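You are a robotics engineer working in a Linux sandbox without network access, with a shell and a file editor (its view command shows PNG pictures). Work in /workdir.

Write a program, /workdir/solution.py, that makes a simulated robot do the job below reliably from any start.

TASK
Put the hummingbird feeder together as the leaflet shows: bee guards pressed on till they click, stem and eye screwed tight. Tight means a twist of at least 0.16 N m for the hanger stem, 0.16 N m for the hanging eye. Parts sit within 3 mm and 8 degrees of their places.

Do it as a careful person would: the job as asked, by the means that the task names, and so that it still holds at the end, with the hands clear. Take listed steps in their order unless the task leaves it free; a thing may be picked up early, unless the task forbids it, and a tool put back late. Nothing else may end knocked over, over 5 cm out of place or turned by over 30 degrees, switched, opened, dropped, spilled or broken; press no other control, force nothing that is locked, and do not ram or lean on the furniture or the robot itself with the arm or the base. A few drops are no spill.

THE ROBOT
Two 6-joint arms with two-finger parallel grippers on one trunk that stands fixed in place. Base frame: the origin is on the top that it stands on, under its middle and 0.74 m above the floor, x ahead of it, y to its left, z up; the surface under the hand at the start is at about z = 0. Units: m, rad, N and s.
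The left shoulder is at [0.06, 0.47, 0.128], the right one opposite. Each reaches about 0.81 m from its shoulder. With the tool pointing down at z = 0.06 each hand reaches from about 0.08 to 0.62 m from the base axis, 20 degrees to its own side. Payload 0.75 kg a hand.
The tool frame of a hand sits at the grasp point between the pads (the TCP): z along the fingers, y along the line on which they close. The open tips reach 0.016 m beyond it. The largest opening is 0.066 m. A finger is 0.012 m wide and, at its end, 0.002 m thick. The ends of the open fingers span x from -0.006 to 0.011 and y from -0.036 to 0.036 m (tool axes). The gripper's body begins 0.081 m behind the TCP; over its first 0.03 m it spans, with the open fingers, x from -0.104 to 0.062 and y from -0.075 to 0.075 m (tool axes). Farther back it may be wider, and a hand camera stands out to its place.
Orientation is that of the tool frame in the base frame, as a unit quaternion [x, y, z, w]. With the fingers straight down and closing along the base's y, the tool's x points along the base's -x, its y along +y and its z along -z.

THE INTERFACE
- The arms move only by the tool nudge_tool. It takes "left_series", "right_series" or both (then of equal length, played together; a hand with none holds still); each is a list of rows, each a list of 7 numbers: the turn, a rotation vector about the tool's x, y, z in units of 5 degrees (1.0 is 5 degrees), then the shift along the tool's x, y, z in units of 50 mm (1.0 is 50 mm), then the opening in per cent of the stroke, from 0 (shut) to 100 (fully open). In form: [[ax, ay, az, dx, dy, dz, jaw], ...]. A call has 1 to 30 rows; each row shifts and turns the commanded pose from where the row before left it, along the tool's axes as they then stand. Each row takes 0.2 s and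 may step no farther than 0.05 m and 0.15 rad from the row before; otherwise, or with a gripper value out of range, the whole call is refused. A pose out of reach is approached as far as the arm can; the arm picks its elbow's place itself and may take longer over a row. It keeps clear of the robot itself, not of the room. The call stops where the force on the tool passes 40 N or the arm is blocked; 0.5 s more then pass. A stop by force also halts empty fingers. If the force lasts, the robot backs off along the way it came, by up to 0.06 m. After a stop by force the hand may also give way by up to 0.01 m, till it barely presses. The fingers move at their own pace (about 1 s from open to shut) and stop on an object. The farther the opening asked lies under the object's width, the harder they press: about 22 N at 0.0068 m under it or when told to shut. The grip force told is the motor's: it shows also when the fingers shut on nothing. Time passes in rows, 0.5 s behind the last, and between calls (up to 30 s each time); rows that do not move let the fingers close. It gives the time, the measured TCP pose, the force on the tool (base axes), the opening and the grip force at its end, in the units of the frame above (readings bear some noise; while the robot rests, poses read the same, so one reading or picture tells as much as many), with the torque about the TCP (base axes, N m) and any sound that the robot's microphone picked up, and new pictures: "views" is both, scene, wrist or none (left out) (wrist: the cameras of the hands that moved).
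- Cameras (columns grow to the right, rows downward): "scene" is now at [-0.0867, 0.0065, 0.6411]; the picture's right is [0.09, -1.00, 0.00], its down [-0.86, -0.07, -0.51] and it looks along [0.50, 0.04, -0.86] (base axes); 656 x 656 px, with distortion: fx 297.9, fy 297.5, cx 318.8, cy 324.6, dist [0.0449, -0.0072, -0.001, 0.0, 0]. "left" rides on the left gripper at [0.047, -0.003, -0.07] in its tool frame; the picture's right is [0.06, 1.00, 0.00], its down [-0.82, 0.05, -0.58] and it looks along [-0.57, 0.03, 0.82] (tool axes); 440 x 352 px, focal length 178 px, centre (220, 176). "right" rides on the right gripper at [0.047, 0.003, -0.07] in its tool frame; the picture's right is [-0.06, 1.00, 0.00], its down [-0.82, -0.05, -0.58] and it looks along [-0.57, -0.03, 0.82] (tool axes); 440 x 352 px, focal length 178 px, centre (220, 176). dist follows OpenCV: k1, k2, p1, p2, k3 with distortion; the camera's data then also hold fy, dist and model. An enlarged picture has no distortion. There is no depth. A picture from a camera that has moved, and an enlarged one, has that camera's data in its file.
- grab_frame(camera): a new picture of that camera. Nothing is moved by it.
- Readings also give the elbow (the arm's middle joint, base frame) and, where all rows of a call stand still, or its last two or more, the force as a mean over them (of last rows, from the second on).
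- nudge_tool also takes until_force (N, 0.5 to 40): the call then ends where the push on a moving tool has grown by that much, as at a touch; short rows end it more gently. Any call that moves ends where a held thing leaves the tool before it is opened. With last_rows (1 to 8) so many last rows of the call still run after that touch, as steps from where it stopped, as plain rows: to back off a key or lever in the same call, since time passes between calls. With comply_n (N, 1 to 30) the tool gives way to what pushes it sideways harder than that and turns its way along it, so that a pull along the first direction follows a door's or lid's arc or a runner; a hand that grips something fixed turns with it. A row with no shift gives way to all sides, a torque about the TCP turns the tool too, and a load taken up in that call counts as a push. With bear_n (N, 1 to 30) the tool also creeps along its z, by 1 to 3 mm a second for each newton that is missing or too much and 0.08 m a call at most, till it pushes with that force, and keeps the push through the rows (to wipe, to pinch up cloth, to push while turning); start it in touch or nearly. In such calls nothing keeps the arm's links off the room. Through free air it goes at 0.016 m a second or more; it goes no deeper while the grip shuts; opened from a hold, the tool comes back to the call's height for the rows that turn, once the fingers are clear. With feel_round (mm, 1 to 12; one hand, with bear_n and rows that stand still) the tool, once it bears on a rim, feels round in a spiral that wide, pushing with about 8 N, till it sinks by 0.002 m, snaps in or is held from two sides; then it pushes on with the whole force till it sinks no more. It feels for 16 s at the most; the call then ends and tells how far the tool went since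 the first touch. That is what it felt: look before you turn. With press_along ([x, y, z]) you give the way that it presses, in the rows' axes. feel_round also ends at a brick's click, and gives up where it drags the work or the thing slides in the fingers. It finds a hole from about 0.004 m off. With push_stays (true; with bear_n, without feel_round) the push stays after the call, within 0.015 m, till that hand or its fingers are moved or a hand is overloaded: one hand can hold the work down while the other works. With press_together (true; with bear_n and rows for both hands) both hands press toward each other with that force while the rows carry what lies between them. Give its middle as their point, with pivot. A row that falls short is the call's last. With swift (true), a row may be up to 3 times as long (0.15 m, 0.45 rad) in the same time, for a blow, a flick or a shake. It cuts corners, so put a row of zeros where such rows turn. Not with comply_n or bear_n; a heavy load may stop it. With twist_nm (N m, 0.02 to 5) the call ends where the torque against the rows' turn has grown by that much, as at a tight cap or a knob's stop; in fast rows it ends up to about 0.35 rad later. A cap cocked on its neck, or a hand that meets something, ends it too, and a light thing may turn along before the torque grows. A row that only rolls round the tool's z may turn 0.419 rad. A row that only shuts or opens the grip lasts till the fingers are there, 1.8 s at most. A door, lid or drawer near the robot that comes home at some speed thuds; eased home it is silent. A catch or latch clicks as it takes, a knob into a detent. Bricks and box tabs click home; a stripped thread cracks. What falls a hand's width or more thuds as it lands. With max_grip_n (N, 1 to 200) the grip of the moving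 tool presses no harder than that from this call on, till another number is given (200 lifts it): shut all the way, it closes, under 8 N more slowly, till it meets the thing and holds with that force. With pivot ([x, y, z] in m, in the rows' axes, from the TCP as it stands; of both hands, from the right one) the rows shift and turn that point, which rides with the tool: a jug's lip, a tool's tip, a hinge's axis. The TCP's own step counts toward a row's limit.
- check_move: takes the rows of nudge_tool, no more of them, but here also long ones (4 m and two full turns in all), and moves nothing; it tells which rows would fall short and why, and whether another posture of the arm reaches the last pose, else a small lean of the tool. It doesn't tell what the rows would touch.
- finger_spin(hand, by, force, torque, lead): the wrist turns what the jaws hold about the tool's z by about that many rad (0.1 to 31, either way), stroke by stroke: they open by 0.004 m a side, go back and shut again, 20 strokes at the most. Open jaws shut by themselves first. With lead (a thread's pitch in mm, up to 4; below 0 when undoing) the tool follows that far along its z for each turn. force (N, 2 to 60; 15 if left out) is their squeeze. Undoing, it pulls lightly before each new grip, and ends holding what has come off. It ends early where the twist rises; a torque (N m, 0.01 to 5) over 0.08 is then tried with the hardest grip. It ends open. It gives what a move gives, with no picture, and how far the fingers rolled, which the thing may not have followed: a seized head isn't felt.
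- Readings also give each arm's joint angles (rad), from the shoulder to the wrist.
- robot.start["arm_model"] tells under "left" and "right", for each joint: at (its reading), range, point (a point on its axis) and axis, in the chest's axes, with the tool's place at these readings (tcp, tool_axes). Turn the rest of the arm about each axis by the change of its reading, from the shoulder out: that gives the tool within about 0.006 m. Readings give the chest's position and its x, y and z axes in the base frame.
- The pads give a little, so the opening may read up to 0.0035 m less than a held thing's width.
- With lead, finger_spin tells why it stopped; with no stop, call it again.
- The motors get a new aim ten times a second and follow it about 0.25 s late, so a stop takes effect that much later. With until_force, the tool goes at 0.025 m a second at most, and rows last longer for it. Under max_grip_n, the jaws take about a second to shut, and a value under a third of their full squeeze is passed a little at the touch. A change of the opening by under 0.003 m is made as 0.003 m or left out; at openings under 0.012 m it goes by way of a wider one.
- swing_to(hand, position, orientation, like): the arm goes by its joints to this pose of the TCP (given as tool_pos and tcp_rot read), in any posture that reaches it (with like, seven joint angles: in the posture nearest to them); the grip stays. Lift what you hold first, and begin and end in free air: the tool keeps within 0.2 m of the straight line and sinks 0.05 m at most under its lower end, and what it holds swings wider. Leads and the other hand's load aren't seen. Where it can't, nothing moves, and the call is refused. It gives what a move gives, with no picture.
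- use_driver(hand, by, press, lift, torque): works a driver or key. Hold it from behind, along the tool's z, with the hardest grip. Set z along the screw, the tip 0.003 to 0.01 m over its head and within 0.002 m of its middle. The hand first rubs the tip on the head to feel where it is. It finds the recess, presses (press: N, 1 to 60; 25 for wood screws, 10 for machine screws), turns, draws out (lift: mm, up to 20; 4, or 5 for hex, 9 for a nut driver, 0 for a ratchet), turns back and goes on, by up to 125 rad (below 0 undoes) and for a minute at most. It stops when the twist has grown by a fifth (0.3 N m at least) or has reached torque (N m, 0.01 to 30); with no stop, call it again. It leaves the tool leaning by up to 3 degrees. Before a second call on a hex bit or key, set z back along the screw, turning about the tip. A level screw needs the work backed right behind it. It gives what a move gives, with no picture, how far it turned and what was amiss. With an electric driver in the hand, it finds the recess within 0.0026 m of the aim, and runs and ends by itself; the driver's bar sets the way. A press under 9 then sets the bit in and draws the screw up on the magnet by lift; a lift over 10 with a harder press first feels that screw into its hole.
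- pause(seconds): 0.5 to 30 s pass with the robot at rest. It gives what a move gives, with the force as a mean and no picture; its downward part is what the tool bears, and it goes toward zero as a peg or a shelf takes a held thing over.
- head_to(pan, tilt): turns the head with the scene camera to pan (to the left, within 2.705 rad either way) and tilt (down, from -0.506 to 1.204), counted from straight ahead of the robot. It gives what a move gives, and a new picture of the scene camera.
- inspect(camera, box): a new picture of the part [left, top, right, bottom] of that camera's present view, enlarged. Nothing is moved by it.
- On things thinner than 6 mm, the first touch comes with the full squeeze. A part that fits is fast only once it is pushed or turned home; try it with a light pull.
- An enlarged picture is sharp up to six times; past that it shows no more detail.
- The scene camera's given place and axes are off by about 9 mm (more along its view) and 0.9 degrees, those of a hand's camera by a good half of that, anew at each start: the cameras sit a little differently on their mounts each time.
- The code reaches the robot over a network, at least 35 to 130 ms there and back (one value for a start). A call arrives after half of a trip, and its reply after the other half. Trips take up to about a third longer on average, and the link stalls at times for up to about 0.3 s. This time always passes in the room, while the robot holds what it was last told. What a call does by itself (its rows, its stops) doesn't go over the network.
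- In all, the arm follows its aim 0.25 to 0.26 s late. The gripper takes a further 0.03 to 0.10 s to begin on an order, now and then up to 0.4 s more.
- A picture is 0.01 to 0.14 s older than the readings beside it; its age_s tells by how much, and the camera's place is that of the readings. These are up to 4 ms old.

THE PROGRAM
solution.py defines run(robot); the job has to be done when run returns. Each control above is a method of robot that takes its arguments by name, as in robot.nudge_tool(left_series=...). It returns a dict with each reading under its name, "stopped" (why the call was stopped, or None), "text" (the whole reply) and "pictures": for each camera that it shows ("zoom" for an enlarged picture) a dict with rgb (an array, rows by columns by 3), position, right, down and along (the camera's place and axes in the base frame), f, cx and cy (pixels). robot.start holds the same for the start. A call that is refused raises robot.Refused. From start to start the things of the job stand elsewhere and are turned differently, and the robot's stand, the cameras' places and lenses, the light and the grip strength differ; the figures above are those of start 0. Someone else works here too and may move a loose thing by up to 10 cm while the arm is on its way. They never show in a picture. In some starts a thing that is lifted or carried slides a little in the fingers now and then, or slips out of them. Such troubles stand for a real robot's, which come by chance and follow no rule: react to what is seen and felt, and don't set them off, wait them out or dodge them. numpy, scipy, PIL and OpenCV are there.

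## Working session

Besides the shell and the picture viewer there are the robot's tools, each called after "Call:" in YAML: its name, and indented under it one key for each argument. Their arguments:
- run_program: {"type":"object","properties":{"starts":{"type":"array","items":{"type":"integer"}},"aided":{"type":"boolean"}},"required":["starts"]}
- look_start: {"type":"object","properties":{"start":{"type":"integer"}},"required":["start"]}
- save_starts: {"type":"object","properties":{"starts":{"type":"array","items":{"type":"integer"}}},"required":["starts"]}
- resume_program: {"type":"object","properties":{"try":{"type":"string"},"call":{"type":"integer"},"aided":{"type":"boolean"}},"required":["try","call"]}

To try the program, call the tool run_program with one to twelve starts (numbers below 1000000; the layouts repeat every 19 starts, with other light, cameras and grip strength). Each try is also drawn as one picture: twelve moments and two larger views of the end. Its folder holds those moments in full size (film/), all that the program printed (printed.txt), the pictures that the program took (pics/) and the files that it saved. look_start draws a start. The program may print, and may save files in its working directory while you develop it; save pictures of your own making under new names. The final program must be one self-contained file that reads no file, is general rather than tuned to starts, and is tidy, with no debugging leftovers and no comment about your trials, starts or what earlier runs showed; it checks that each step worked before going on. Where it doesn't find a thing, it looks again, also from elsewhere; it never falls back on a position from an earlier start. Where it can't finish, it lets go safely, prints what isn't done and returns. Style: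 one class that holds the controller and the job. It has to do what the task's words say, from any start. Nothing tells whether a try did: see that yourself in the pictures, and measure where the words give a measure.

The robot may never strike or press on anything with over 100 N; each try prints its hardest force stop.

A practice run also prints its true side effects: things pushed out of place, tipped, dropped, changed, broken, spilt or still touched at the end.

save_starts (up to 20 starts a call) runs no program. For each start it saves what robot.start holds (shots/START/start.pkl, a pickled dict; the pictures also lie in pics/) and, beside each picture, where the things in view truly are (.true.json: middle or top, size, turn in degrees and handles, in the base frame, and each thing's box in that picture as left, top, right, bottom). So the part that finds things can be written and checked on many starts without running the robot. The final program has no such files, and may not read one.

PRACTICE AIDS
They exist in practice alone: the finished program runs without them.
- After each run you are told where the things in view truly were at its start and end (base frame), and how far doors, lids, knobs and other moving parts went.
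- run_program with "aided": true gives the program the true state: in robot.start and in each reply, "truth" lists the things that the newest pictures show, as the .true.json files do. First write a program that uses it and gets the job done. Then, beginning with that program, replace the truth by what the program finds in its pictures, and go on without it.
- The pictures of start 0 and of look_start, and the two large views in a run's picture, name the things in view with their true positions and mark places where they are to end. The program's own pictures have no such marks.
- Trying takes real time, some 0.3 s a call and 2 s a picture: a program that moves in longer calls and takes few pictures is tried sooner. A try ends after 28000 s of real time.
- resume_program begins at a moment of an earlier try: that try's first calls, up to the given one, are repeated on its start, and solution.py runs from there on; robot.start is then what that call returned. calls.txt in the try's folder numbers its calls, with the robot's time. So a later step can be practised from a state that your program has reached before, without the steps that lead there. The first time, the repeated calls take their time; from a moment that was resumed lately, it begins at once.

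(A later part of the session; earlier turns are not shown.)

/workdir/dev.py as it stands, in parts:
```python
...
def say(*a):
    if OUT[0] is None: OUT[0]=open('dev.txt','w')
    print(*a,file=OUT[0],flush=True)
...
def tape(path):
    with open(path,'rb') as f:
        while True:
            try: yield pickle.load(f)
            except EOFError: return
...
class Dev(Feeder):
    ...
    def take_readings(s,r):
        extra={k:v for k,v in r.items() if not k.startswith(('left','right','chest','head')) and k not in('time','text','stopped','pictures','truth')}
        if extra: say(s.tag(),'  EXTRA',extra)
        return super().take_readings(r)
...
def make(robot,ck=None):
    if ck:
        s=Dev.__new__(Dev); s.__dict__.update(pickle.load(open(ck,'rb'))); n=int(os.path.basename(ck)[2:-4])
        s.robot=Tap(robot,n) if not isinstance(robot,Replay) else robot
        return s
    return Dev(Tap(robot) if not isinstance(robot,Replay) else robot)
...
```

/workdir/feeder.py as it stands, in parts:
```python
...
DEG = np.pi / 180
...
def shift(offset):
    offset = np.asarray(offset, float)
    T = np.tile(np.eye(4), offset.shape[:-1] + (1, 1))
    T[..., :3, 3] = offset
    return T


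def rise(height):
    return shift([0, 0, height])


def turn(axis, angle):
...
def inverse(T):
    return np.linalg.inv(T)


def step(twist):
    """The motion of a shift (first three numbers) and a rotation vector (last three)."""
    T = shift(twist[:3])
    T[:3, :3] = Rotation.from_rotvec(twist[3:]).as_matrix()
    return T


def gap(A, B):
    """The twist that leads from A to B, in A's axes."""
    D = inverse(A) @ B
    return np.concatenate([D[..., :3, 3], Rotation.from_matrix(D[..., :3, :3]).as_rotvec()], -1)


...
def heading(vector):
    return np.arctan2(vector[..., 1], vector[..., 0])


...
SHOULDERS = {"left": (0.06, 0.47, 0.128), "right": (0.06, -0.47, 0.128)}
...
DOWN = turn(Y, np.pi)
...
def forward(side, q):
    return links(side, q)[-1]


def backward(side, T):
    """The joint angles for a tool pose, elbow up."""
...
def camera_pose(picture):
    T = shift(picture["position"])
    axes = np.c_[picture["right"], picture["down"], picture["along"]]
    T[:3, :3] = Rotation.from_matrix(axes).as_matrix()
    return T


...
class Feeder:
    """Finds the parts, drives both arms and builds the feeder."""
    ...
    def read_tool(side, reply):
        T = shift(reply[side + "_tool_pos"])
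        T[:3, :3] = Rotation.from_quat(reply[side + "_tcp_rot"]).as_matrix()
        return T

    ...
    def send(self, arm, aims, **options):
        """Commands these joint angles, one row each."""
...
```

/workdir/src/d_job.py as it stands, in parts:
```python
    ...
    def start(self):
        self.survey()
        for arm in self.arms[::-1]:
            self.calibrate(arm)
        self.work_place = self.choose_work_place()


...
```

```bash
cd /workdir; cat runs/011_start12/dev.txt; cat runs/011_start3/dev.txt | tail -n +7
```

```text
swing 1.6 None lag [  0.   -11.48  -0.65   0.     2.12   0.  ]
swing 3.0 None lag [ -7.81 -13.85   1.26   1.87  -3.42  -9.62]
left 1 left hand would fall short: row 3, 4, 5, 6, 7, 8, 9, 10, 11, 12 (row 3: the arm would meet the robot's body; short by 0.012 m and 0.07 rad; 
left -1 left hand would fall short: row 7, 8, 9, 10, 11, 12 (row 7: the arm would meet the robot's body; short by 0.004 m and 0.017 rad; no clear po
right 1 right hand would fall short: row 7, 8, 9, 10, 11, 12 (row 7: the arm would meet the robot's body; short by 0.004 m and 0.017 rad; no clear p
right -1 right hand would fall short: row 3, 4, 5, 6, 7, 8, 9, 10, 11, 12 (row 3: the arm would meet the robot's body; short by 0.012 m and 0.07 rad;
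spot [ 0.19 -0.01  0.  ] 0.10420254153458015
swing 5.8 None lag [ -1.26  -2.47 -27.31   1.04   5.38  -1.94]
joint 3 up -0.0(2.0) -0.0(3.0) 0.0(4.0) 0.0(5.0) 0.0(6.0) 9.8(-2.8) 9.8(-1.8) 9.8(-0.8) 8.6(1.4) 8.6(2.4)
joint 3 down 0.0(-3.0) -2.9(-1.1) -2.9(-2.1) -2.9(-3.1) -2.9(-4.1) -2.9(-5.1) -7.3(-1.7) -6.9(-3.1) -6.9(-4.1) others [-0.06 -1.8   9.48  1.62 -6.46 -0.39]
joint 4 up 0.0(2.0) 0.0(3.0) 0.0(4.0) 0.0(5.0) 0.0(6.0) -0.6(7.6) 7.3(0.7) 7.5(1.5) 7.8(2.2) 8.1(2.9)
joint 4 down 0.3(-3.3) 0.5(-4.5) -8.7(3.7) -8.5(2.5) -8.8(1.8) -8.9(0.9) -8.9(-0.1) -8.9(-1.1) -7.5(-3.5) others [-0.26  0.86 -1.78  2.85  0.54  2.03]
joint 2 up 4.0(-8.0) 3.0(-6.0) 3.5(-5.5) 3.5(-4.5) 3.8(-3.8) 4.0(-3.0) 14.4(-12.4) 15.2(-12.2) 15.9(-11.9) 13.8(-8.8)
joint 2 down -0.6(-13.4) -0.9(-14.1) 1.9(-17.9) 1.1(-18.1) -2.0(-16.0) -7.0(-12.0) -4.5(-15.5) -4.7(-16.3) -4.7(-17.3) others [-0.68 -1.18  9.11 -0.85 -3.53 -0.57]
joint 0 up -0.5(2.5) -0.2(3.2) -0.3(4.3) -0.2(5.2) -0.0(6.0) 0.2(6.8) 0.4(7.6) 3.0(6.0) 3.2(6.8) 3.5(7.5)
joint 0 down -0.0(-2.0) -0.0(-3.0) 0.0(-4.0) -0.2(-4.8) -1.7(-4.3) -1.9(-5.1) -2.9(-5.1) -3.1(-5.9) -4.5(-5.5) others [-0.99 -0.49 -0.87  0.85 -3.02 -2.38]
tau [0.   0.5  0.28 0.   0.   0.  ]
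0 79.5 p [190.1 -15.6  20.9] dq [-1.83 -1.07 -8.52  4.91  0.45 -2.93] lag [ 1.83 -8.93 -1.48 -4.91 -0.45  2.93] F [0.1, -0.4, 1.1] [0.03, -0.01, 0.03] None
2 80.7 p [188.5 -12.9  14.7] dq [-2.02  7.4  -1.45  0.8  -0.34  0.06] lag [ 2.02 -4.9  -1.66 -0.8   0.34 -0.06] F [-0.3, -0.9, 5.9] [0.02, 0.01, 0.01] None
5 82.0 p [188.4 -12.9  14.7] dq [-2.21  7.31 -1.3   0.8  -0.41 -0.13] lag [ 2.21 13.94  8.53 -0.8   0.41  0.13] F [-0.4, 1.0, 16.4] [0.02, 0.01, 0.05] None
10 83.2 p [188.4 -13.   14.7] dq [-2.26  7.63 -1.87  0.8  -0.15 -0.18] lag [ 2.26 44.87 26.34 -0.8   0.15  0.18] F [1.1, 0.4, 29.0] [-0.08, -0.04, 0.01] None
[94 85s]   EXTRA {'stops so far': '1, the hardest at 46 N', 'stopped in row 3 (left hand)': 'the force on the tool passed its limit at 46 N (the readings are from after the stop); the commanded pose is now the measured one'}
15 84.6 p [186.4 -13.7  14.6] dq [-6.49  8.32 -2.77  0.79  0.06  1.2 ] lag [ 6.49 75.43 44.47 -0.79 -0.06 -1.2 ] F [0.2, -0.7, 0.7] [0.04, 0.0, -0.03] stopped in row 3 (left hand): the force on the tool passed its limit at 46 N (the readings are from after the stop); the commanded pose is now the measured one
time: 84.6
left_tool_pos: [0.1864, -0.0137, 0.0146]
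left_tcp_rot: [0.612, 0.791, 0.002, -0.002]
left_contact_force: [0.2, -0.7, 0.7]
left_ft_torque: [0.04, 0.0, -0.03]
left_width: 0.0
left_grip_force: 0.1
left_joint angles: [1.316, 0.635, 0.0, 1.347, -0.002, 1.166, 0.0]
left_elbow: [0.1171, 0.2511, 
[95 87s]   EXTRA {'stops so far': '1, the hardest at 46 N'}
bear 87.3 p [186.6 -14.2  14.4] dq [ -6.89   2.79   8.03   2.28 -16.79   0.18] lag [ 6.89 80.96 33.66 -2.28 16.79 -0.18] F [-2.6, 10.3, 18.9] [0.25, 0.06, -0.02] None
008]
right_contact_force: [0.2, 0.2, 0.0]
right_mean force: [0.03, 0.12, -0.06]
right_ft_torque: [0.0, 0.01, -0.01]
right_width: 0.0661
right_grip_force: 0.1
right_joint angles: [0.0, -0.517, 0.0, 1.995, 0.0, 1.679, 0.0]
right_elbow: [-0.036, -0.4701, 0.418]
left joints allow a turn about the tool's z of: [2.967, -2.967]
chest position: [-0.0, 0.0001, 0.1278]
chest axes: [[1.0, 0.0, 0.0001], [0.0, 1.0, 0.0], [-0.0001, 0.0, 1.0]]
head pan, tilt: [0.031, 1.122]
stops so far: 1, the hardest at 46 N
[96 89s]   EXTRA {'stops so far': '1, the hardest at 46 N'}
after 88.9 p [186.6 -14.2  14.4] dq [ -6.89   2.79   8.03   2.28 -16.79   0.18] lag [ 6.89 80.96 33.66 -2.28 16.79 -0.18] F [-2.9, 11.2, 20.2] [0.24, 0.04, 0.02] None
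[97 90s]   EXTRA {'stops so far': '1, the hardest at 46 N'}
up60 90.4 p [185.2  -9.2  44.9] dq [ -7.05 -32.83 -37.19   2.1   96.86  -1.3 ] lag [  7.05 116.58  78.88  -2.1  -96.86   1.3 ] F [0.2, -0.5, -1.1] [-0.02, -0.01, -0.05] None
spot [0.47 0.18 0.  ] 0.0588840773747447
swing 6.2 None lag [ -2.68  -6.15 -25.18   0.16   4.12   0.77]
joint 3 up 0.0(2.0) -0.6(3.6) 3.9(0.1) 3.9(1.1) 3.9(2.1) 3.3(3.7) 2.7(5.3) 10.3(-1.3) 10.3(-0.3) 10.3(0.7)
joint 3 down -0.6(-2.4) -0.6(-3.4) -0.6(-4.4) -0.6(-5.4) -0.6(-6.4) -0.6(-7.4) -0.6(-8.4) -6.4(-3.6) -7.6(-3.4) others [ -1.27  -2.45  22.41   2.67 -14.95   0.14]
joint 4 up 0.3(1.7) 0.7(2.3) 0.7(3.3) 0.7(4.3) 0.4(5.6) 0.4(6.6) 4.6(3.4) 4.8(4.2) 4.6(5.4) 4.6(6.4)
joint 4 down -0.1(-2.9) 0.4(-4.4) 1.0(-6.0) 1.7(-7.7) -6.8(-0.2) -6.6(-1.4) -6.3(-2.7) -6.3(-3.7) -5.6(-5.4) others [ 0.12  0.93 -4.28 -0.72 -1.07  0.25]
joint 2 up -0.5(-3.5) 0.4(-3.4) 1.4(-3.4) 0.8(-1.8) 0.8(-0.8) 3.2(-2.2) 11.0(-9.0) 11.2(-8.2) 12.1(-8.1) 13.9(-8.9)
joint 2 down -0.7(-13.3) -1.4(-13.6) -2.6(-13.4) -0.9(-16.1) -3.4(-14.6) -5.2(-13.8) -8.5(-11.5) -8.4(-12.6) -9.2(-12.8) others [-0.23 -0.82  4.77 -0.5   4.29 -0.13]
joint 0 up -0.9(2.9) -0.7(3.7) -0.7(4.7) -1.3(6.3) 0.6(5.4) 1.5(5.5) 2.2(5.8) 3.3(5.7) 5.2(4.8) 5.8(5.2)
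joint 0 down 0.4(-2.4) 0.4(-3.4) 0.2(-4.2) 0.2(-5.2) 0.2(-6.2) 0.1(-7.1) -3.9(-4.1) -4.1(-4.9) -4.6(-5.4) others [ 1.17  0.3   0.87  3.77 -6.3  -1.45]
tau [0.   0.5  0.28 0.   0.   0.  ]
0 77.5 p [472.2 183.1  20.8] dq [ 1.63 -2.88 -4.88  3.25 -1.77  0.74] lag [-1.63 -7.12 -5.12 -3.25  1.77 -0.74] F [-0.3, -0.3, -0.1] [0.0, 0.0, -0.01] None
2 78.7 p [470.7 183.5  17.3] dq [ 1.76  3.47 -3.77  0.    0.29  0.24] lag [-1.76 -0.97  0.66 -0.   -0.29 -0.24] F [0.5, 0.5, 6.7] [0.03, 0.02, 0.0] None
5 79.9 p [470.7 183.5  17.2] dq [ 1.    4.01 -4.38  2.07  0.96  0.57] lag [-1.   17.24 11.61 -2.07 -0.96 -0.57] F [0.4, 0.0, 17.2] [0.1, 0.08, 0.01] None
10 81.2 p [470.7 183.5  17.1] dq [ 1.    4.15 -4.27  2.07  0.72  0.57] lag [-1.   48.35 28.73 -2.07 -0.72 -0.57] F [0.7, -0.5, 30.8] [0.19, 0.2, 0.0] None
[94 83s]   EXTRA {'stops so far': '1, the hardest at 42 N', 'stopped in row 3 (left hand)': 'the force on the tool passed its limit at 42 N (the readings are from after the stop); the commanded pose is now the measured one'}
15 82.6 p [471.5 185.   17.6] dq [ 4.37  2.79 -3.61  2.08  1.42  0.13] lag [-4.37 80.96 45.3  -2.08 -1.42 -0.13] F [-0.6, 0.2, -0.6] [-0.01, -0.05, 0.04] stopped in row 3 (left hand): the force on the tool passed its limit at 42 N (the readings are from after the stop); the commanded pose is now the measured one
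time: 82.6
left_tool_pos: [0.4715, 0.185, 0.0176]
left_tcp_rot: [0.299, 0.954, 0.001, 0.0]
left_contact_force: [-0.6, 0.2, -0.6]
left_ft_torque: [-0.01, -0.05, 0.04]
left_width: 0.0
left_grip_force: 0.1
left_joint angles: [0.607, 0.63, 0.0, 1.344, -0.003, 1.168, 0.0]
left_elbow: [0.2448, 0.342, 0.33
[95 85s]   EXTRA {'stops so far': '1, the hardest at 42 N'}
bear 85.2 p [472.7 184.   17.3] dq [  4.43   1.29   0.24   1.17 -11.67   0.53] lag [-4.43 82.46 41.45 -1.17 11.67 -0.53] F [-7.6, 5.8, 21.9] [0.26, 0.39, 0.01] None
tact_force: [-0.3, 0.1, 0.4]
right_mean force: [0.2, 0.08, -0.04]
right_ft_torque: [-0.03, -0.02, -0.03]
right_width: 0.066
right_grip_force: 0.0
right_joint angles: [0.003, -0.518, 0.0, 1.995, -0.002, 1.679, 0.002]
right_elbow: [-0.0371, -0.47, 0.4179]
left joints allow a turn about the tool's z of: [2.967, -2.967]
chest position: [0.0, 0.0001, 0.128]
chest axes: [[1.0, 0.0, 0.0003], [0.0, 1.0, 0.0001], [-0.0003, -0.0001, 1.0]]
head pan, tilt: [0.079, 0.932]
stops so far: 1, the hardest at 42 N
[96 87s]   EXTRA {'stops so far': '1, the hardest at 42 N'}
after 86.8 p [472.7 184.   17.3] dq [  4.43   1.29   0.24   1.17 -11.67   0.53] lag [-4.43 82.46 41.45 -1.17 11.67 -0.53] F [-9.2, 5.8, 21.2] [0.22, 0.4, -0.04] None
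[97 88s]   EXTRA {'stops so far': '1, the hardest at 42 N'}
up60 88.4 p [469. 187.  47.] dq [  3.85 -28.38 -52.45   4.48 107.33  -0.94] lag [  -3.85  112.13   94.15   -4.48 -107.33    0.94] F [0.5, -1.0, -1.7] [0.04, -0.06, 0.02] None
```

```bash
cd /workdir; cat > solution.py <<'E'
import sys,re; sys.path.insert(0,'/workdir')
from dev import *
def quat(T): return Rotation.from_matrix(T[:3,:3]).as_quat().tolist()
def run(robot):
    s=make(robot); r=s.robot; s.VERB=0
    L,R=s.arms; rng=np.random.default_rng(0)
    def swing(a,T):
        rep=s.take_readings(r.swing_to(hand=a.side,position=T[:3,3].tolist(),orientation=quat(T))); a.aim=backward(a.side,T)
    for a in s.arms: swing(a,shift([0.26,SHOULDERS[a.side][1],0.25])@DOWN)
    a=L if robot.start['left_tool_pos'][2]<0.21 else R
    sg=1 if a is R else -1
    spot=np.array([.27,-sg*.02,0]); b=heading(spot-SHOULDERS[a.side])
    T=shift(spot+[0,0,.2])@turn(Z,b+.5)@DOWN
    swing(a,T)
    q=backward(a.side,rise(-.1)@T); mid=np.array([0,-.02,-.01,0,0,0]); s.send(a,list(np.linspace(a.aim,q+mid,6)[1:]))
    say(a.side)
    for name,prof in (('1row30',[-30,0]),('2row30',[-30,-30,-10,0]),('1row15',[-15,-15,0]),('3row40',[-40,-40,-22,-8,0]),('hold30',[-30,-30,0])):
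        out=[]
        for k in range(7):
            goal=q+mid; goal[3:5]+=rng.uniform(-.006,.006,2)
            s.send(a,[goal+np.array([0,0,0,1,1,0])*x*.001 for x in prof]); out.append((a.aim-a.q)*1000)
        out=np.array(out); say(name,'q3',out[:,3],'q4',out[:,4],'sd',out.std(0))
    for name,prof in (('all1',[1,1,0]),('all2',[1,1,.35,0]),('all4',[1,1,.7,.4,.15,0])):
        out=[]
        for k in range(7):
            goal=q+mid+rng.uniform(-.003,.003,6)
            s.send(a,[goal+np.array([-20,-45,-35,-30,-30,-30])*x*.001 for x in prof]); out.append((a.aim-a.q)*1000)
        out=np.array(out); say(name,'mean',out.mean(0),'sd',out.std(0))
    for name,prof in (('vert',[1,1,.35,0]),):
        out=[]
        for k in range(7):
            goal=q+mid+rng.uniform(-.003,.003,6)
            s.send(a,[goal+np.array([0,-45,-35,0,80,0])*x*.001 for x in prof]); out.append((a.aim-a.q)*1000)
        out=np.array(out); say(name,'mean',out.mean(0),'sd',out.std(0))
    for k in range(3):
        aim=a.q+np.array([0,-.01,-.01,0,0,0]); s.send(a,[aim]); q0=a.q
        s.send(a,[aim+[0,x*.001,0,0,0,0] for x in (6,12,18,24)]); q1=a.q
        s.send(a,[aim+[0,x*.001,0,0,0,0] for x in (-10,-20,-28)])
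        say('swing',(q1-q0)*1000,(a.q-q1)*1000)
E
```

```text
(no output)
```

Call:
run_program:
  starts: [12,0]
  aided: true

```text
start 12: the program ran to its end; ended at 107 s after 76 calls; force stops 0; side effects: none; picture: runs/012_start12/film.png
truly, at the start (base frame, m): feeder dish middle [0.372, 0.002, 0.032], turned -87.0 degrees; feeder cover middle [0.392, 0.373, 0.014], turned 134.0 degrees; feeder flower middle [0.186, -0.172, 0.008], turned 58.0 degrees; feeder flower middle [0.343, -0.305, 0.008], turned -41.0 degrees; feeder flower middle [0.167, -0.347, 0.008], turned 135.0 degrees; feeder flower middle [0.554, 0.107, 0.008], turned 37.0 degrees; feeder flower middle [0.416, -0.405, 0.008], turned 171.0 degrees; ant moat middle [0.362, 0.176, 0.012], turned 17.0 degrees; bee guard middle [0.342, -0.484, 0.008], turned 166.0 degrees; bee guard middle [0.262, -0.12, 0.008], turned 22.0 degrees; bee guard middle [0.295, 0.126, 0.008], turned -169.0 degrees; bee guard middle [0.363, -0.216, 0.008], turned -50.0 degrees; bee guard middle [0.418, -0.33, 0.008], turned 18.0 degrees; hanger stem middle [0.406, -0.135, 0.01], turned 35.0 degrees; hanging eye middle [0.449, -0.248, 0.008], turned -120.0 degrees; hummingbird feeder leaflet middle [0.651, -0.261, 0.133], turned -96.0 degrees
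truly, at the end (base frame, m): feeder dish middle [0.372, 0.002, 0.032], turned -87.0 degrees; feeder cover middle [0.392, 0.373, 0.014], turned 134.0 degrees; feeder flower middle [0.186, -0.172, 0.008], turned 58.0 degrees; feeder flower middle [0.343, -0.305, 0.008], turned -41.0 degrees; feeder flower middle [0.167, -0.347, 0.008], turned 135.0 degrees; feeder flower middle [0.416, -0.405, 0.008], turned 171.0 degrees; ant moat middle [0.362, 0.176, 0.012], turned 17.0 degrees; bee guard middle [0.342, -0.484, 0.008], turned 166.0 degrees; bee guard middle [0.262, -0.12, 0.008], turned 22.0 degrees; bee guard middle [0.295, 0.126, 0.008], turned -169.0 degrees; bee guard middle [0.363, -0.216, 0.008], turned -50.0 degrees; bee guard middle [0.418, -0.33, 0.008], turned 18.0 degrees; hanger stem middle [0.406, -0.135, 0.01], turned 35.0 degrees; hanging eye middle [0.449, -0.248, 0.008], turned -120.0 degrees

start 0: the program ran to its end; ended at 105 s after 76 calls; force stops 0; side effects: none; picture: runs/012_start0/film.png
truly, at the start (base frame, m): feeder dish middle [0.252, 0.021, 0.032], turned -129.0 degrees; feeder cover middle [0.306, 0.296, 0.014], turned -171.0 degrees; feeder flower middle [0.46, -0.256, 0.008], turned 16.0 degrees; feeder flower middle [0.5, -0.053, 0.008], turned -91.0 degrees; feeder flower middle [0.062, -0.091, 0.008], turned -105.0 degrees; feeder flower middle [0.368, -0.228, 0.008], turned 55.0 degrees; feeder flower middle [0.434, 0.032, 0.008], turned -47.0 degrees; ant moat middle [0.579, 0.007, 0.012], turned -152.0 degrees; bee guard middle [0.411, -0.177, 0.008], turned -137.0 degrees; bee guard middle [0.477, 0.13, 0.008], turned -136.0 degrees; bee guard middle [0.431, 0.144, 0.008], turned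 34.0 degrees; bee guard middle [0.282, -0.19, 0.008], turned -135.0 degrees; bee guard middle [0.424, -0.094, 0.008], turned 68.0 degrees; hanger stem middle [0.604, 0.112, 0.01], turned 145.0 degrees; hanging eye middle [0.37, -0.347, 0.008], turned 109.0 degrees; hummingbird feeder leaflet middle [0.652, -0.274, 0.133], turned -89.0 degrees
truly, at the end (base frame, m): feeder dish middle [0.252, 0.021, 0.032], turned -129.0 degrees; feeder cover middle [0.306, 0.296, 0.014], turned -171.0 degrees; feeder flower middle [0.46, -0.256, 0.008], turned 16.0 degrees; feeder flower middle [0.062, -0.091, 0.008], turned -105.0 degrees; feeder flower middle [0.368, -0.228, 0.008], turned 55.0 degrees; feeder flower middle [0.434, 0.032, 0.008], turned -47.0 degrees; ant moat middle [0.579, 0.007, 0.012], turned -152.0 degrees; bee guard middle [0.411, -0.177, 0.008], turned -137.0 degrees; bee guard middle [0.477, 0.13, 0.008], turned -136.0 degrees; bee guard middle [0.431, 0.144, 0.008], turned 34.0 degrees; bee guard middle [0.282, -0.19, 0.008], turned -135.0 degrees; bee guard middle [0.424, -0.094, 0.008], turned 68.0 degrees; hanger stem middle [0.604, 0.112, 0.01], turned 145.0 degrees; hanging eye middle [0.37, -0.347, 0.008], turned 109.0 degrees
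```

```bash
cd /workdir; cat runs/012_start*/dev.txt
```

```text
right
1row30 q3 [ 4.14  2.16  0.5   2.53  0.49  2.39 -0.94] q4 [-2.29 -1.48  4.17  5.14  4.3   9.28  4.94] sd [0.26 0.73 2.82 1.56 3.73 1.13]
2row30 q3 [3.37 1.76 4.62 2.68 0.08 2.   0.17] q4 [-2.41 -0.92  7.44 -0.38  0.82 -0.71 -0.86] sd [0.27 0.83 1.59 1.52 2.99 1.75]
1row15 q3 [6.07 0.27 5.91 5.41 1.13 2.61 4.68] q4 [-0.33  3.95  0.44 -0.96 -5.55 -4.99  0.51] sd [0.31 0.75 1.15 2.2  3.07 1.05]
3row40 q3 [-0.2   1.27  3.16  4.01  2.12 -0.1   3.77] q4 [-1.15 -1.84 -6.75 -3.69 -2.86  5.97 -0.47] sd [0.31 0.5  0.97 1.62 3.61 1.13]
hold30 q3 [6.45 4.44 4.59 1.49 2.05 5.39 2.85] q4 [ 4.88 -2.89 -0.02 -0.45  1.02 -3.85 -8.35] sd [0.38 0.86 2.21 1.68 3.87 0.79]
all1 mean [ 6.34 -9.09  3.01  2.51  0.58  6.38] sd [1.35 2.26 3.29 1.1  4.09 3.63]
all2 mean [  5.17 -14.05  10.52   3.17  -4.23   4.34] sd [0.89 2.59 4.3  2.76 4.11 1.39]
all4 mean [  5.79 -10.14   2.81   2.89  -1.04   5.07] sd [1.28 3.   3.11 1.51 3.85 1.84]
vert mean [ 3.84 -9.61  4.48  1.09 -4.47  1.83] sd [1.45 2.51 4.19 1.54 3.86 1.71]
swing [ 0.07 22.4  -1.3   0.52 -0.22 -0.01] [ -1.1  -25.32  -2.22   2.74   3.51  -1.59]
swing [ 0.07 23.8   0.72 -0.79 -1.12  0.21] [ -0.27 -30.01   0.01   2.14  -2.26  -0.64]
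swing [-0.59 18.5   0.24 -0.7  -7.99 -0.47] [  0.57 -23.2    1.32  -1.82   3.52   0.87]
left
1row30 q3 [ 1.12 -1.6   2.19 -0.47  4.71  1.96 -0.43] q4 [ 7.38 -0.26  3.24  7.02  2.95 -1.22  1.38] sd [0.37 1.17 1.98 1.97 3.08 0.89]
2row30 q3 [-0.58  1.48 -2.77  4.03  0.2   1.2   3.09] q4 [ 3.48 -6.1   3.01  2.01  7.02 -0.27 -0.96] sd [0.34 0.44 1.09 2.11 3.84 1.09]
1row15 q3 [ 0.38  0.6   4.    0.12 -0.08 -0.81 -2.48] q4 [ 7.45 -0.78  5.01 -3.13 -5.57 -1.27  4.68] sd [0.21 0.73 1.17 1.81 4.47 0.7 ]
3row40 q3 [-0.63  2.89  1.08  0.58  4.29  1.09  5.02] q4 [ 1.57  2.4  -7.4   2.56  8.23  5.19 -3.96] sd [0.37 0.71 0.99 1.92 4.92 1.3 ]
hold30 q3 [ 3.76  4.84  2.77 -0.83  4.64  6.32 -2.08] q4 [-5.31  4.82  2.8   0.09 -0.76  1.17  1.98] sd [0.4  0.84 1.5  2.87 2.97 0.99]
all1 mean [ 6.06 -8.16  0.64  1.93  1.52  4.68] sd [1.78 1.76 2.05 1.33 2.58 2.96]
all2 mean [  6.17 -12.94   8.79   2.97  -5.24   6.93] sd [1.26 2.42 4.1  1.34 3.41 2.18]
all4 mean [  6.36 -12.05   5.55   1.94  -3.56   4.94] sd [0.66 1.17 3.15 2.18 2.36 1.38]
vert mean [  4.7  -11.53   6.33  -0.62  -7.68   3.85] sd [1.54 2.52 4.76 1.15 4.25 1.99]
swing [-0.22 21.2  -3.71  0.9  -1.9  -0.38] [ -0.13 -23.21   1.36   2.08   3.53  -0.5 ]
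swing [ 0.01 22.51 -2.53 -0.59 -3.02  0.08] [ -0.08 -22.19  -2.73   0.59   7.97  -0.13]
swing [ 0.26 25.76 -2.26  1.99  2.04  2.39] [ -0.08 -26.08   0.11  -2.     0.44  -2.19]
```

```bash
cd /workdir; cat > lagview.py <<'E'
import sys; sys.path.insert(0,'/workdir')
from dev import *
cmd={}; lo,hi=int(sys.argv[2]),int(sys.argv[3])
for name,kw,r,n in tape(sys.argv[1]+'/tape.pkl'):
    if not isinstance(r,dict): continue
    hs=[]
    if name=='swing_to':
        T=shift(kw['position']); T[:3,:3]=Rotation.from_quat(kw['orientation']).as_matrix(); cmd[kw['hand']]=T; hs=[kw['hand']]
    if name=='nudge_tool':
        for h in ('left','right'):
            for row in kw.get(h+'_series',[]):
                row=np.array(row); cmd[h]=cmd[h]@step(np.r_[row[3:6]*.05,row[:3]*5*DEG]); hs=[h]
    if name=='pause': hs=[last]
    for h in hs:
        last=h
        if lo<=n<=hi:
            T=Feeder.read_tool(h,r); q=backward(h,T); a=backward(h,cmd[h])
            print(n,name[:5],h[0],r['time'],len(kw.get(h+'_series',[])),'lag',np.round((a-q)*1000,1),'e',np.round((T-cmd[h])[:3,3]*1000,1),r[h+'_joint angles'],r[h+'_tcp_rot'])
E
python3 lagview.py runs/011_start3 7 22
```

```text
7 swing l 6.2 0 lag [ -2.7  -6.1 -25.2   0.2   4.1   0.8] e [ -1.6   2.7 -10.5] [0.607, 0.538, 0.0, 0.92, 0.0, 1.714, 0.0] [0.299, 0.954, 0.004, -0.013]
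8 nudge l 8.1 6 lag [ -1.9 -19.7   9.   -0.5 -11.1  -0.3] e [ 0.3  1.1 -7.2] [0.609, 0.538, 0.0, 1.199, 0.0, 1.396, -0.002] [0.3, 0.954, -0.001, 0.004]
9 nudge l 8.9 1 lag [ -1.3 -18.4   0.9   2.   -4.2   0.3] e [-0.7  0.8 -9. ] [0.609, 0.538, 0.0, 1.204, 0.0, 1.393, -0.002] [0.3, 0.954, -0.001, 0.004]
10 nudge l 9.7 1 lag [ -1.6 -19.4   2.2   3.6  -6.5  -0.1] e [-0.9  0.7 -9.1] [0.609, 0.538, 0.0, 1.204, 0.0, 1.393, -0.002] [0.3, 0.954, -0.001, 0.003]
11 nudge l 10.6 1 lag [ -1.6 -18.3   0.7   0.1  -5.3  -1.2] e [-0.6  1.3 -9. ] [0.609, 0.538, 0.0, 1.206, -0.003, 1.393, -0.002] [0.301, 0.954, 0.001, 0.004]
12 nudge l 11.4 1 lag [ -1.5 -18.1  -0.1   1.1  -4.8  -1.1] e [-0.8  1.2 -9.1] [0.609, 0.538, 0.0, 1.206, -0.003, 1.393, -0.002] [0.301, 0.954, 0.001, 0.004]
13 nudge l 12.2 1 lag [ -1.3 -17.8  -0.8   2.1  -4.3  -1. ] e [-1.   1.  -9.2] [0.609, 0.538, 0.0, 1.206, -0.003, 1.393, -0.002] [0.301, 0.954, 0.001, 0.004]
14 nudge l 13.0 1 lag [ -1.6 -18.   -0.9   3.7  -6.   -1.3] e [-1.4  1.1 -9.3] [0.609, 0.538, 0.0, 1.206, -0.003, 1.395, -0.002] [0.301, 0.954, 0.001, 0.003]
15 nudge l 13.9 1 lag [ -2.2 -18.5  -0.1   5.3  -8.2  -2. ] e [-1.6  1.2 -9.3] [0.609, 0.538, 0.0, 1.206, -0.003, 1.395, -0.002] [0.301, 0.954, 0.001, 0.002]
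16 nudge l 14.7 1 lag [ -1.9 -18.9   0.5  -1.3  -4.6   1.5] e [-0.3  1.6 -9.3] [0.609, 0.538, 0.0, 1.206, -0.01, 1.391, -0.002] [0.3, 0.954, 0.004, 0.005]
17 nudge l 15.5 1 lag [ -1.8 -18.6  -0.2  -0.3  -4.    1.7] e [-0.5  1.5 -9.4] [0.609, 0.538, 0.0, 1.206, -0.01, 1.391, -0.002] [0.3, 0.954, 0.004, 0.005]
18 nudge l 16.3 1 lag [ -1.8 -18.1  -1.3   0.7  -3.4   1.6] e [-0.7  1.4 -9.5] [0.609, 0.538, 0.0, 1.208, -0.01, 1.391, -0.002] [0.3, 0.954, 0.004, 0.005]
19 nudge l 17.2 1 lag [ -1.3 -19.1  -4.1  -2.4  -1.6   0.1] e [ -0.8   1.9 -10.8] [0.609, 0.538, 0.0, 1.211, -0.01, 1.388, -0.002] [0.301, 0.954, 0.004, 0.004]
20 nudge l 18.0 1 lag [ -1.2 -18.9  -4.8  -3.4  -1.1   0.2] e [ -0.7   2.1 -10.9] [0.609, 0.538, 0.0, 1.211, -0.01, 1.388, -0.002] [0.301, 0.954, 0.004, 0.004]
21 nudge l 18.8 1 lag [ -1.1 -18.6  -5.6  -4.4  -0.6   0.4] e [ -0.7   2.2 -11. ] [0.609, 0.538, 0.0, 1.211, -0.01, 1.388, -0.002] [0.301, 0.954, 0.004, 0.004]
22 nudge l 19.6 1 lag [ -1.  -18.3  -6.1  -5.4  -0.4   0.5] e [ -0.7   2.4 -11. ] [0.609, 0.538, 0.0, 1.213, -0.01, 1.388, -0.002] [0.301, 0.954, 0.004, 0.004]
```

```bash
cd /workdir; python3 lagview.py runs/012_start12 5 20 | cut -c1-150;  python3 lagview.py runs/012_start12 66 76 | cut -c1-150; python3 - <<'E'
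import sys; sys.path.insert(0,'/workdir')
from dev import *
for name,kw,r,n in tape('runs/012_start12/tape.pkl'):
    p=r['pictures']['left']; print({k:v for k,v in p.items() if k!='rgb'}); break
E
```

```text
5 nudge l 7.8 2 lag [ -1.4 -16.7  -6.5   1.1   7.4  -1.8] e [  0.2   0.6 -10.3] [1.133, 0.524, 0.0, 1.234, 0.0, 1.368, 0.496] [0.312, 0.95, -0.006, 0.
6 nudge l 8.8 2 lag [ -0.4 -17.4  -5.3  -1.6  -0.3   0.3] e [ -0.3   1.8 -10.3] [1.133, 0.524, 0.0, 1.234, 0.007, 1.372, 0.496] [0.311, 0.95, -0.006, 
7 nudge l 9.9 2 lag [ -1.2 -15.8  -8.3   2.2   3.2  -1.4] e [ -0.6   1.7 -10.3] [1.133, 0.524, 0.0, 1.234, -0.002, 1.382, 0.497] [0.312, 0.95, -0.001,
8 nudge l 10.9 2 lag [ -0.7 -15.8  -8.6  -0.5   7.   -0.9] e [ -0.    1.2 -10.4] [1.133, 0.524, 0.0, 1.234, 0.0, 1.377, 0.497] [0.312, 0.95, -0.003, 0
9 nudge l 12.0 2 lag [ -1.5 -16.3  -7.    4.7   3.   -2.8] e [ -0.8   1.3 -10.2] [1.133, 0.524, 0.0, 1.234, 0.005, 1.382, 0.497] [0.312, 0.95, -0.003,
10 nudge l 13.1 2 lag [ -1.4 -18.8  -3.3   2.   -1.2  -1.5] e [ -0.3   1.5 -10.4] [1.133, 0.524, 0.0, 1.234, -0.002, 1.372, 0.497] [0.312, 0.95, -0.00
11 nudge l 14.1 2 lag [ -1.  -14.9  -9.5  -0.4   1.4  -0.6] e [ -0.5   2.4 -10.3] [1.133, 0.524, 0.0, 1.234, -0.005, 1.374, 0.497] [0.312, 0.95, -0.00
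12 nudge l 15.6 4 lag [ -1.3 -17.5  -5.9  -0.6   3.5   0.7] e [  0.2   1.4 -10.5] [1.133, 0.524, 0.0, 1.234, -0.003, 1.37, 0.501] [0.311, 0.95, -0.004
13 nudge l 17.0 4 lag [ -1.8 -17.1  -6.4   1.5  -6.1  -1.8] e [ -0.8   3.1 -10.4] [1.133, 0.524, 0.0, 1.232, -0.003, 1.386, 0.499] [0.312, 0.95, 0.001
14 nudge l 18.5 4 lag [ -0.8 -17.4  -5.2  -2.8   3.    0.7] e [  0.4   1.4 -10.3] [1.133, 0.524, 0.0, 1.232, 0.0, 1.374, 0.499] [0.311, 0.95, -0.004, 
15 nudge l 19.9 4 lag [ -1.1 -16.8  -6.7   4.    2.   -1.5] e [ -0.9   1.4 -10.4] [1.133, 0.524, 0.0, 1.232, 0.01, 1.374, 0.499] [0.311, 0.95, -0.008,
16 nudge l 21.4 4 lag [ -1.  -17.6  -5.    0.2   7.    0.8] e [  0.3   0.4 -10.2] [1.133, 0.524, 0.0, 1.232, -0.002, 1.374, 0.499] [0.311, 0.95, -0.00
17 nudge l 22.9 4 lag [ -0.8 -17.2  -8.3   1.2  -0.3   0.7] e [ -0.9   2.3 -11.1] [1.133, 0.524, 0.0, 1.236, 0.0, 1.377, 0.499] [0.311, 0.95, -0.002, 
18 nudge l 24.4 4 lag [ -1.1 -18.3  -5.1   3.1  -1.   -1.1] e [ -0.8   1.6 -10.6] [1.133, 0.524, 0.0, 1.234, -0.003, 1.384, 0.497] [0.312, 0.95, 0.001
19 nudge l 25.7 3 lag [ -0.4 -18.5  -4.5   0.4   7.4  -0.5] e [  0.1   0.1 -10.5] [1.133, 0.524, 0.0, 1.234, -0.002, 1.37, 0.497] [0.312, 0.95, -0.004
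20 nudge l 26.9 3 lag [ -0.8 -17.1  -6.5   0.6  -0.8  -0.9] e [ -0.7   2.  -10.5] [1.133, 0.525, 0.0, 1.234, -0.002, 1.377, 0.497] [0.312, 0.95, -0.00
66 nudge l 95.0 4 lag [  3.5 -12.1   6.7  -0.2  -8.8   0.7] e [-1.6 -0.5 -4. ] [1.138, 0.517, 0.0, 1.222, 0.002, 1.388, 0.501] [0.313, 0.95, -0.006, 0
67 nudge l 96.5 4 lag [ 4.2 -8.9  1.8 -0.3 -2.8  3.8] e [-2.  -0.6 -3.9] [1.138, 0.518, 0.0, 1.223, 0.0, 1.379, 0.501] [0.313, 0.95, -0.008, 0.008]
68 nudge l 97.4 1 lag [ -0.8 -11.9  -8.4   1.6  -3.9  -1.1] e [-1.2  2.8 -8.5] [1.138, 0.52, 0.0, 1.222, 0.0, 1.384, 0.501] [0.313, 0.95, -0.007, 0.00
69 nudge l 98.8 4 lag [-0.6 -9.1 -4.7  0.7 -2.  -0.7] e [-0.6  1.7 -6. ] [1.138, 0.539, 0.0, 1.22, 0.0, 1.379, 0.499] [0.313, 0.95, -0.001, 0.001]
70 nudge l 100.1 3 lag [ -0.4 -37.9  -6.   -1.4  -5.5  -0.2] e [ -0.7   2.8 -20.9] [1.138, 0.517, 0.0, 1.22, -0.002, 1.384, 0.501] [0.313, 0.95, -0.00
71 nudge l 100.9 1 lag [  0.1 -11.6  -7.6  -1.3  -5.1   0.3] e [-1.1  2.9 -8.1] [1.138, 0.518, 0.0, 1.216, -0.002, 1.389, 0.501] [0.313, 0.95, -0.005,
72 nudge l 102.4 4 lag [  0.1 -10.1  -5.1  -0.7  -2.    0.2] e [-0.7  1.8 -6.6] [1.138, 0.541, 0.0, 1.216, -0.002, 1.384, 0.501] [0.313, 0.95, 0.001, 
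73 nudge l 103.6 3 lag [  0.2 -39.9  -2.4  -1.3 -10.    0.4] e [ -1.    2.6 -20.8] [1.138, 0.518, 0.0, 1.213, -0.003, 1.393, 0.501] [0.313, 0.95, -0.0
74 nudge l 104.5 1 lag [  0.3 -10.8  -8.   -1.4  -2.7   0.5] e [-1.   2.4 -7.8] [1.138, 0.52, 0.0, 1.21, -0.003, 1.398, 0.501] [0.313, 0.95, -0.004, 0
75 nudge l 105.9 4 lag [  0.  -12.6  -5.7  -3.4  -4.7  -1.9] e [-0.5  2.7 -8. ] [1.138, 0.545, 0.0, 1.208, -0.007, 1.398, 0.501] [0.314, 0.949, 0.006,
76 nudge l 107.2 3 lag [  0.1 -38.5  -5.8  -1.4  -5.2   0.3] e [ -0.9   2.5 -21.1] [1.138, 0.52, 0.0, 1.208, -0.005, 1.398, 0.501] [0.313, 0.95, -0.00
{'position': array([0.35, 0.47, 0.27]), 'right': array([-0.06,  1.  ,  0.  ]), 'down': array([0.83, 0.05, 0.56]), 'along': array([ 0.56,  0.03, -0.83]), 'f': 178.0, 'cx': 220.0, 'cy': 176.0, 'age_s': 0.11}
```

```bash
cd /workdir; python3 - <<'E'
import sys; sys.path.insert(0,'/workdir')
from dev import *
np.set_printoptions(precision=3)
for h in ('left','right'):
    D=[];C=[];mount=None;last=None
    for name,kw,r,n in tape('runs/008_start8/tape.pkl'):
        if not isinstance(r,dict): continue
        if h+'_tool_pos' in r:
            T=Feeder.read_tool(h,r); j=np.array(r[h+'_joint angles'])[[0,1,3,4,5,6]]; last=(T,j,name)
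            D.append(np.r_[backward(h,T),j])
        p=r.get('pictures',{}).get(h)
        if p: C.append((camera_pose(p),last[0],last[1],name,p['position'],p['along'],h+'_tool_pos' in r))
    D=np.array(D); sg=np.sign((D[:,:6]*D[:,6:]).sum(0)); e=(D[:,:6]-D[:,6:]*sg)*1000
    print(h,sg,'mean',e.mean(0),'sd',e.std(0))
    P=(forward(h,D[:,:6])-forward(h,D[:,6:]*sg))[:,:3,3]*1000; print(' pos sd',P.std(0),P.mean(0))
    G=np.array([gap(np.eye(4),inverse(c[1])@c[0]) for c in C]); G2=np.array([gap(np.eye(4),inverse(forward(h,c[2]*sg))@c[0]) for c in C])
    print(' cam vs pose',len(C),G.std(0)*1000,'cam vs joints',G2.std(0)*1000); print(repr(C[1][4].tolist()),C[1][5].tolist(),[c[6] for c in C])
    print((G-G[0])*1000)
E
```

```text
left [-1.  1.  1. -1.  1. -1.] mean [ 0.276 -1.564  1.652 -0.625  0.182 -0.492] sd [0.801 0.776 1.091 1.113 1.167 1.22 ]
 pos sd [0.311 0.296 0.36 ] [-0.299  0.206  0.201]
 cam vs pose 10 [0.462 0.266 0.138 1.106 2.016 1.181] cam vs joints [0.624 0.403 0.279 1.722 1.548 0.934]
[0.3107, 0.1355, 0.2097] [0.3815, -0.4383, -0.8138] [True, False, False, False, False, False, False, False, False, False]
[[ 0.     0.     0.     0.     0.     0.   ]
 [-0.432  0.266 -0.061 -2.867 -1.829 -0.663]
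 [ 0.116  0.387  0.103 -0.563  2.659 -0.151]
 [-0.893 -0.524  0.063 -1.697  4.225 -0.54 ]
 [ 0.53   0.175  0.08  -1.891  0.261  1.609]
 [ 0.467 -0.175 -0.155 -3.642  3.778  3.221]
 [-0.007 -0.363 -0.1   -0.235  2.949  0.482]
 [ 0.202 -0.157  0.042 -1.4    2.761  0.882]
 [ 0.774 -0.01  -0.385 -1.939  0.06   1.123]
 [ 0.334 -0.177 -0.05  -0.689 -0.984  2.117]]
right [1. 1. 1. 1. 1. 1.] mean [-0.462 -1.975  2.198 -0.234 -0.521  0.535] sd [0.856 0.818 0.835 0.594 0.581 0.734]
 pos sd [0.213 0.183 0.281] [-0.494 -0.177 -0.206]
 cam vs pose 6 [0.25  0.256 0.099 1.634 1.091 0.808] cam vs joints [0.494 0.377 0.358 1.061 1.709 1.357]
[0.265, -0.2539, 0.2126] [0.4324, 0.389, -0.8135] [True, False, False, False, False, False]
[[ 0.     0.     0.     0.     0.     0.   ]
 [-0.131  0.406 -0.06   2.224  0.427  1.2  ]
 [-0.617  0.353  0.048  0.788  1.531  0.866]
 [-0.409  0.061 -0.149 -3.029  2.356  0.785]
 [ 0.137  0.203 -0.107  1.256 -0.419  1.417]
 [-0.193 -0.361 -0.253  0.22  -0.741  2.669]]
```

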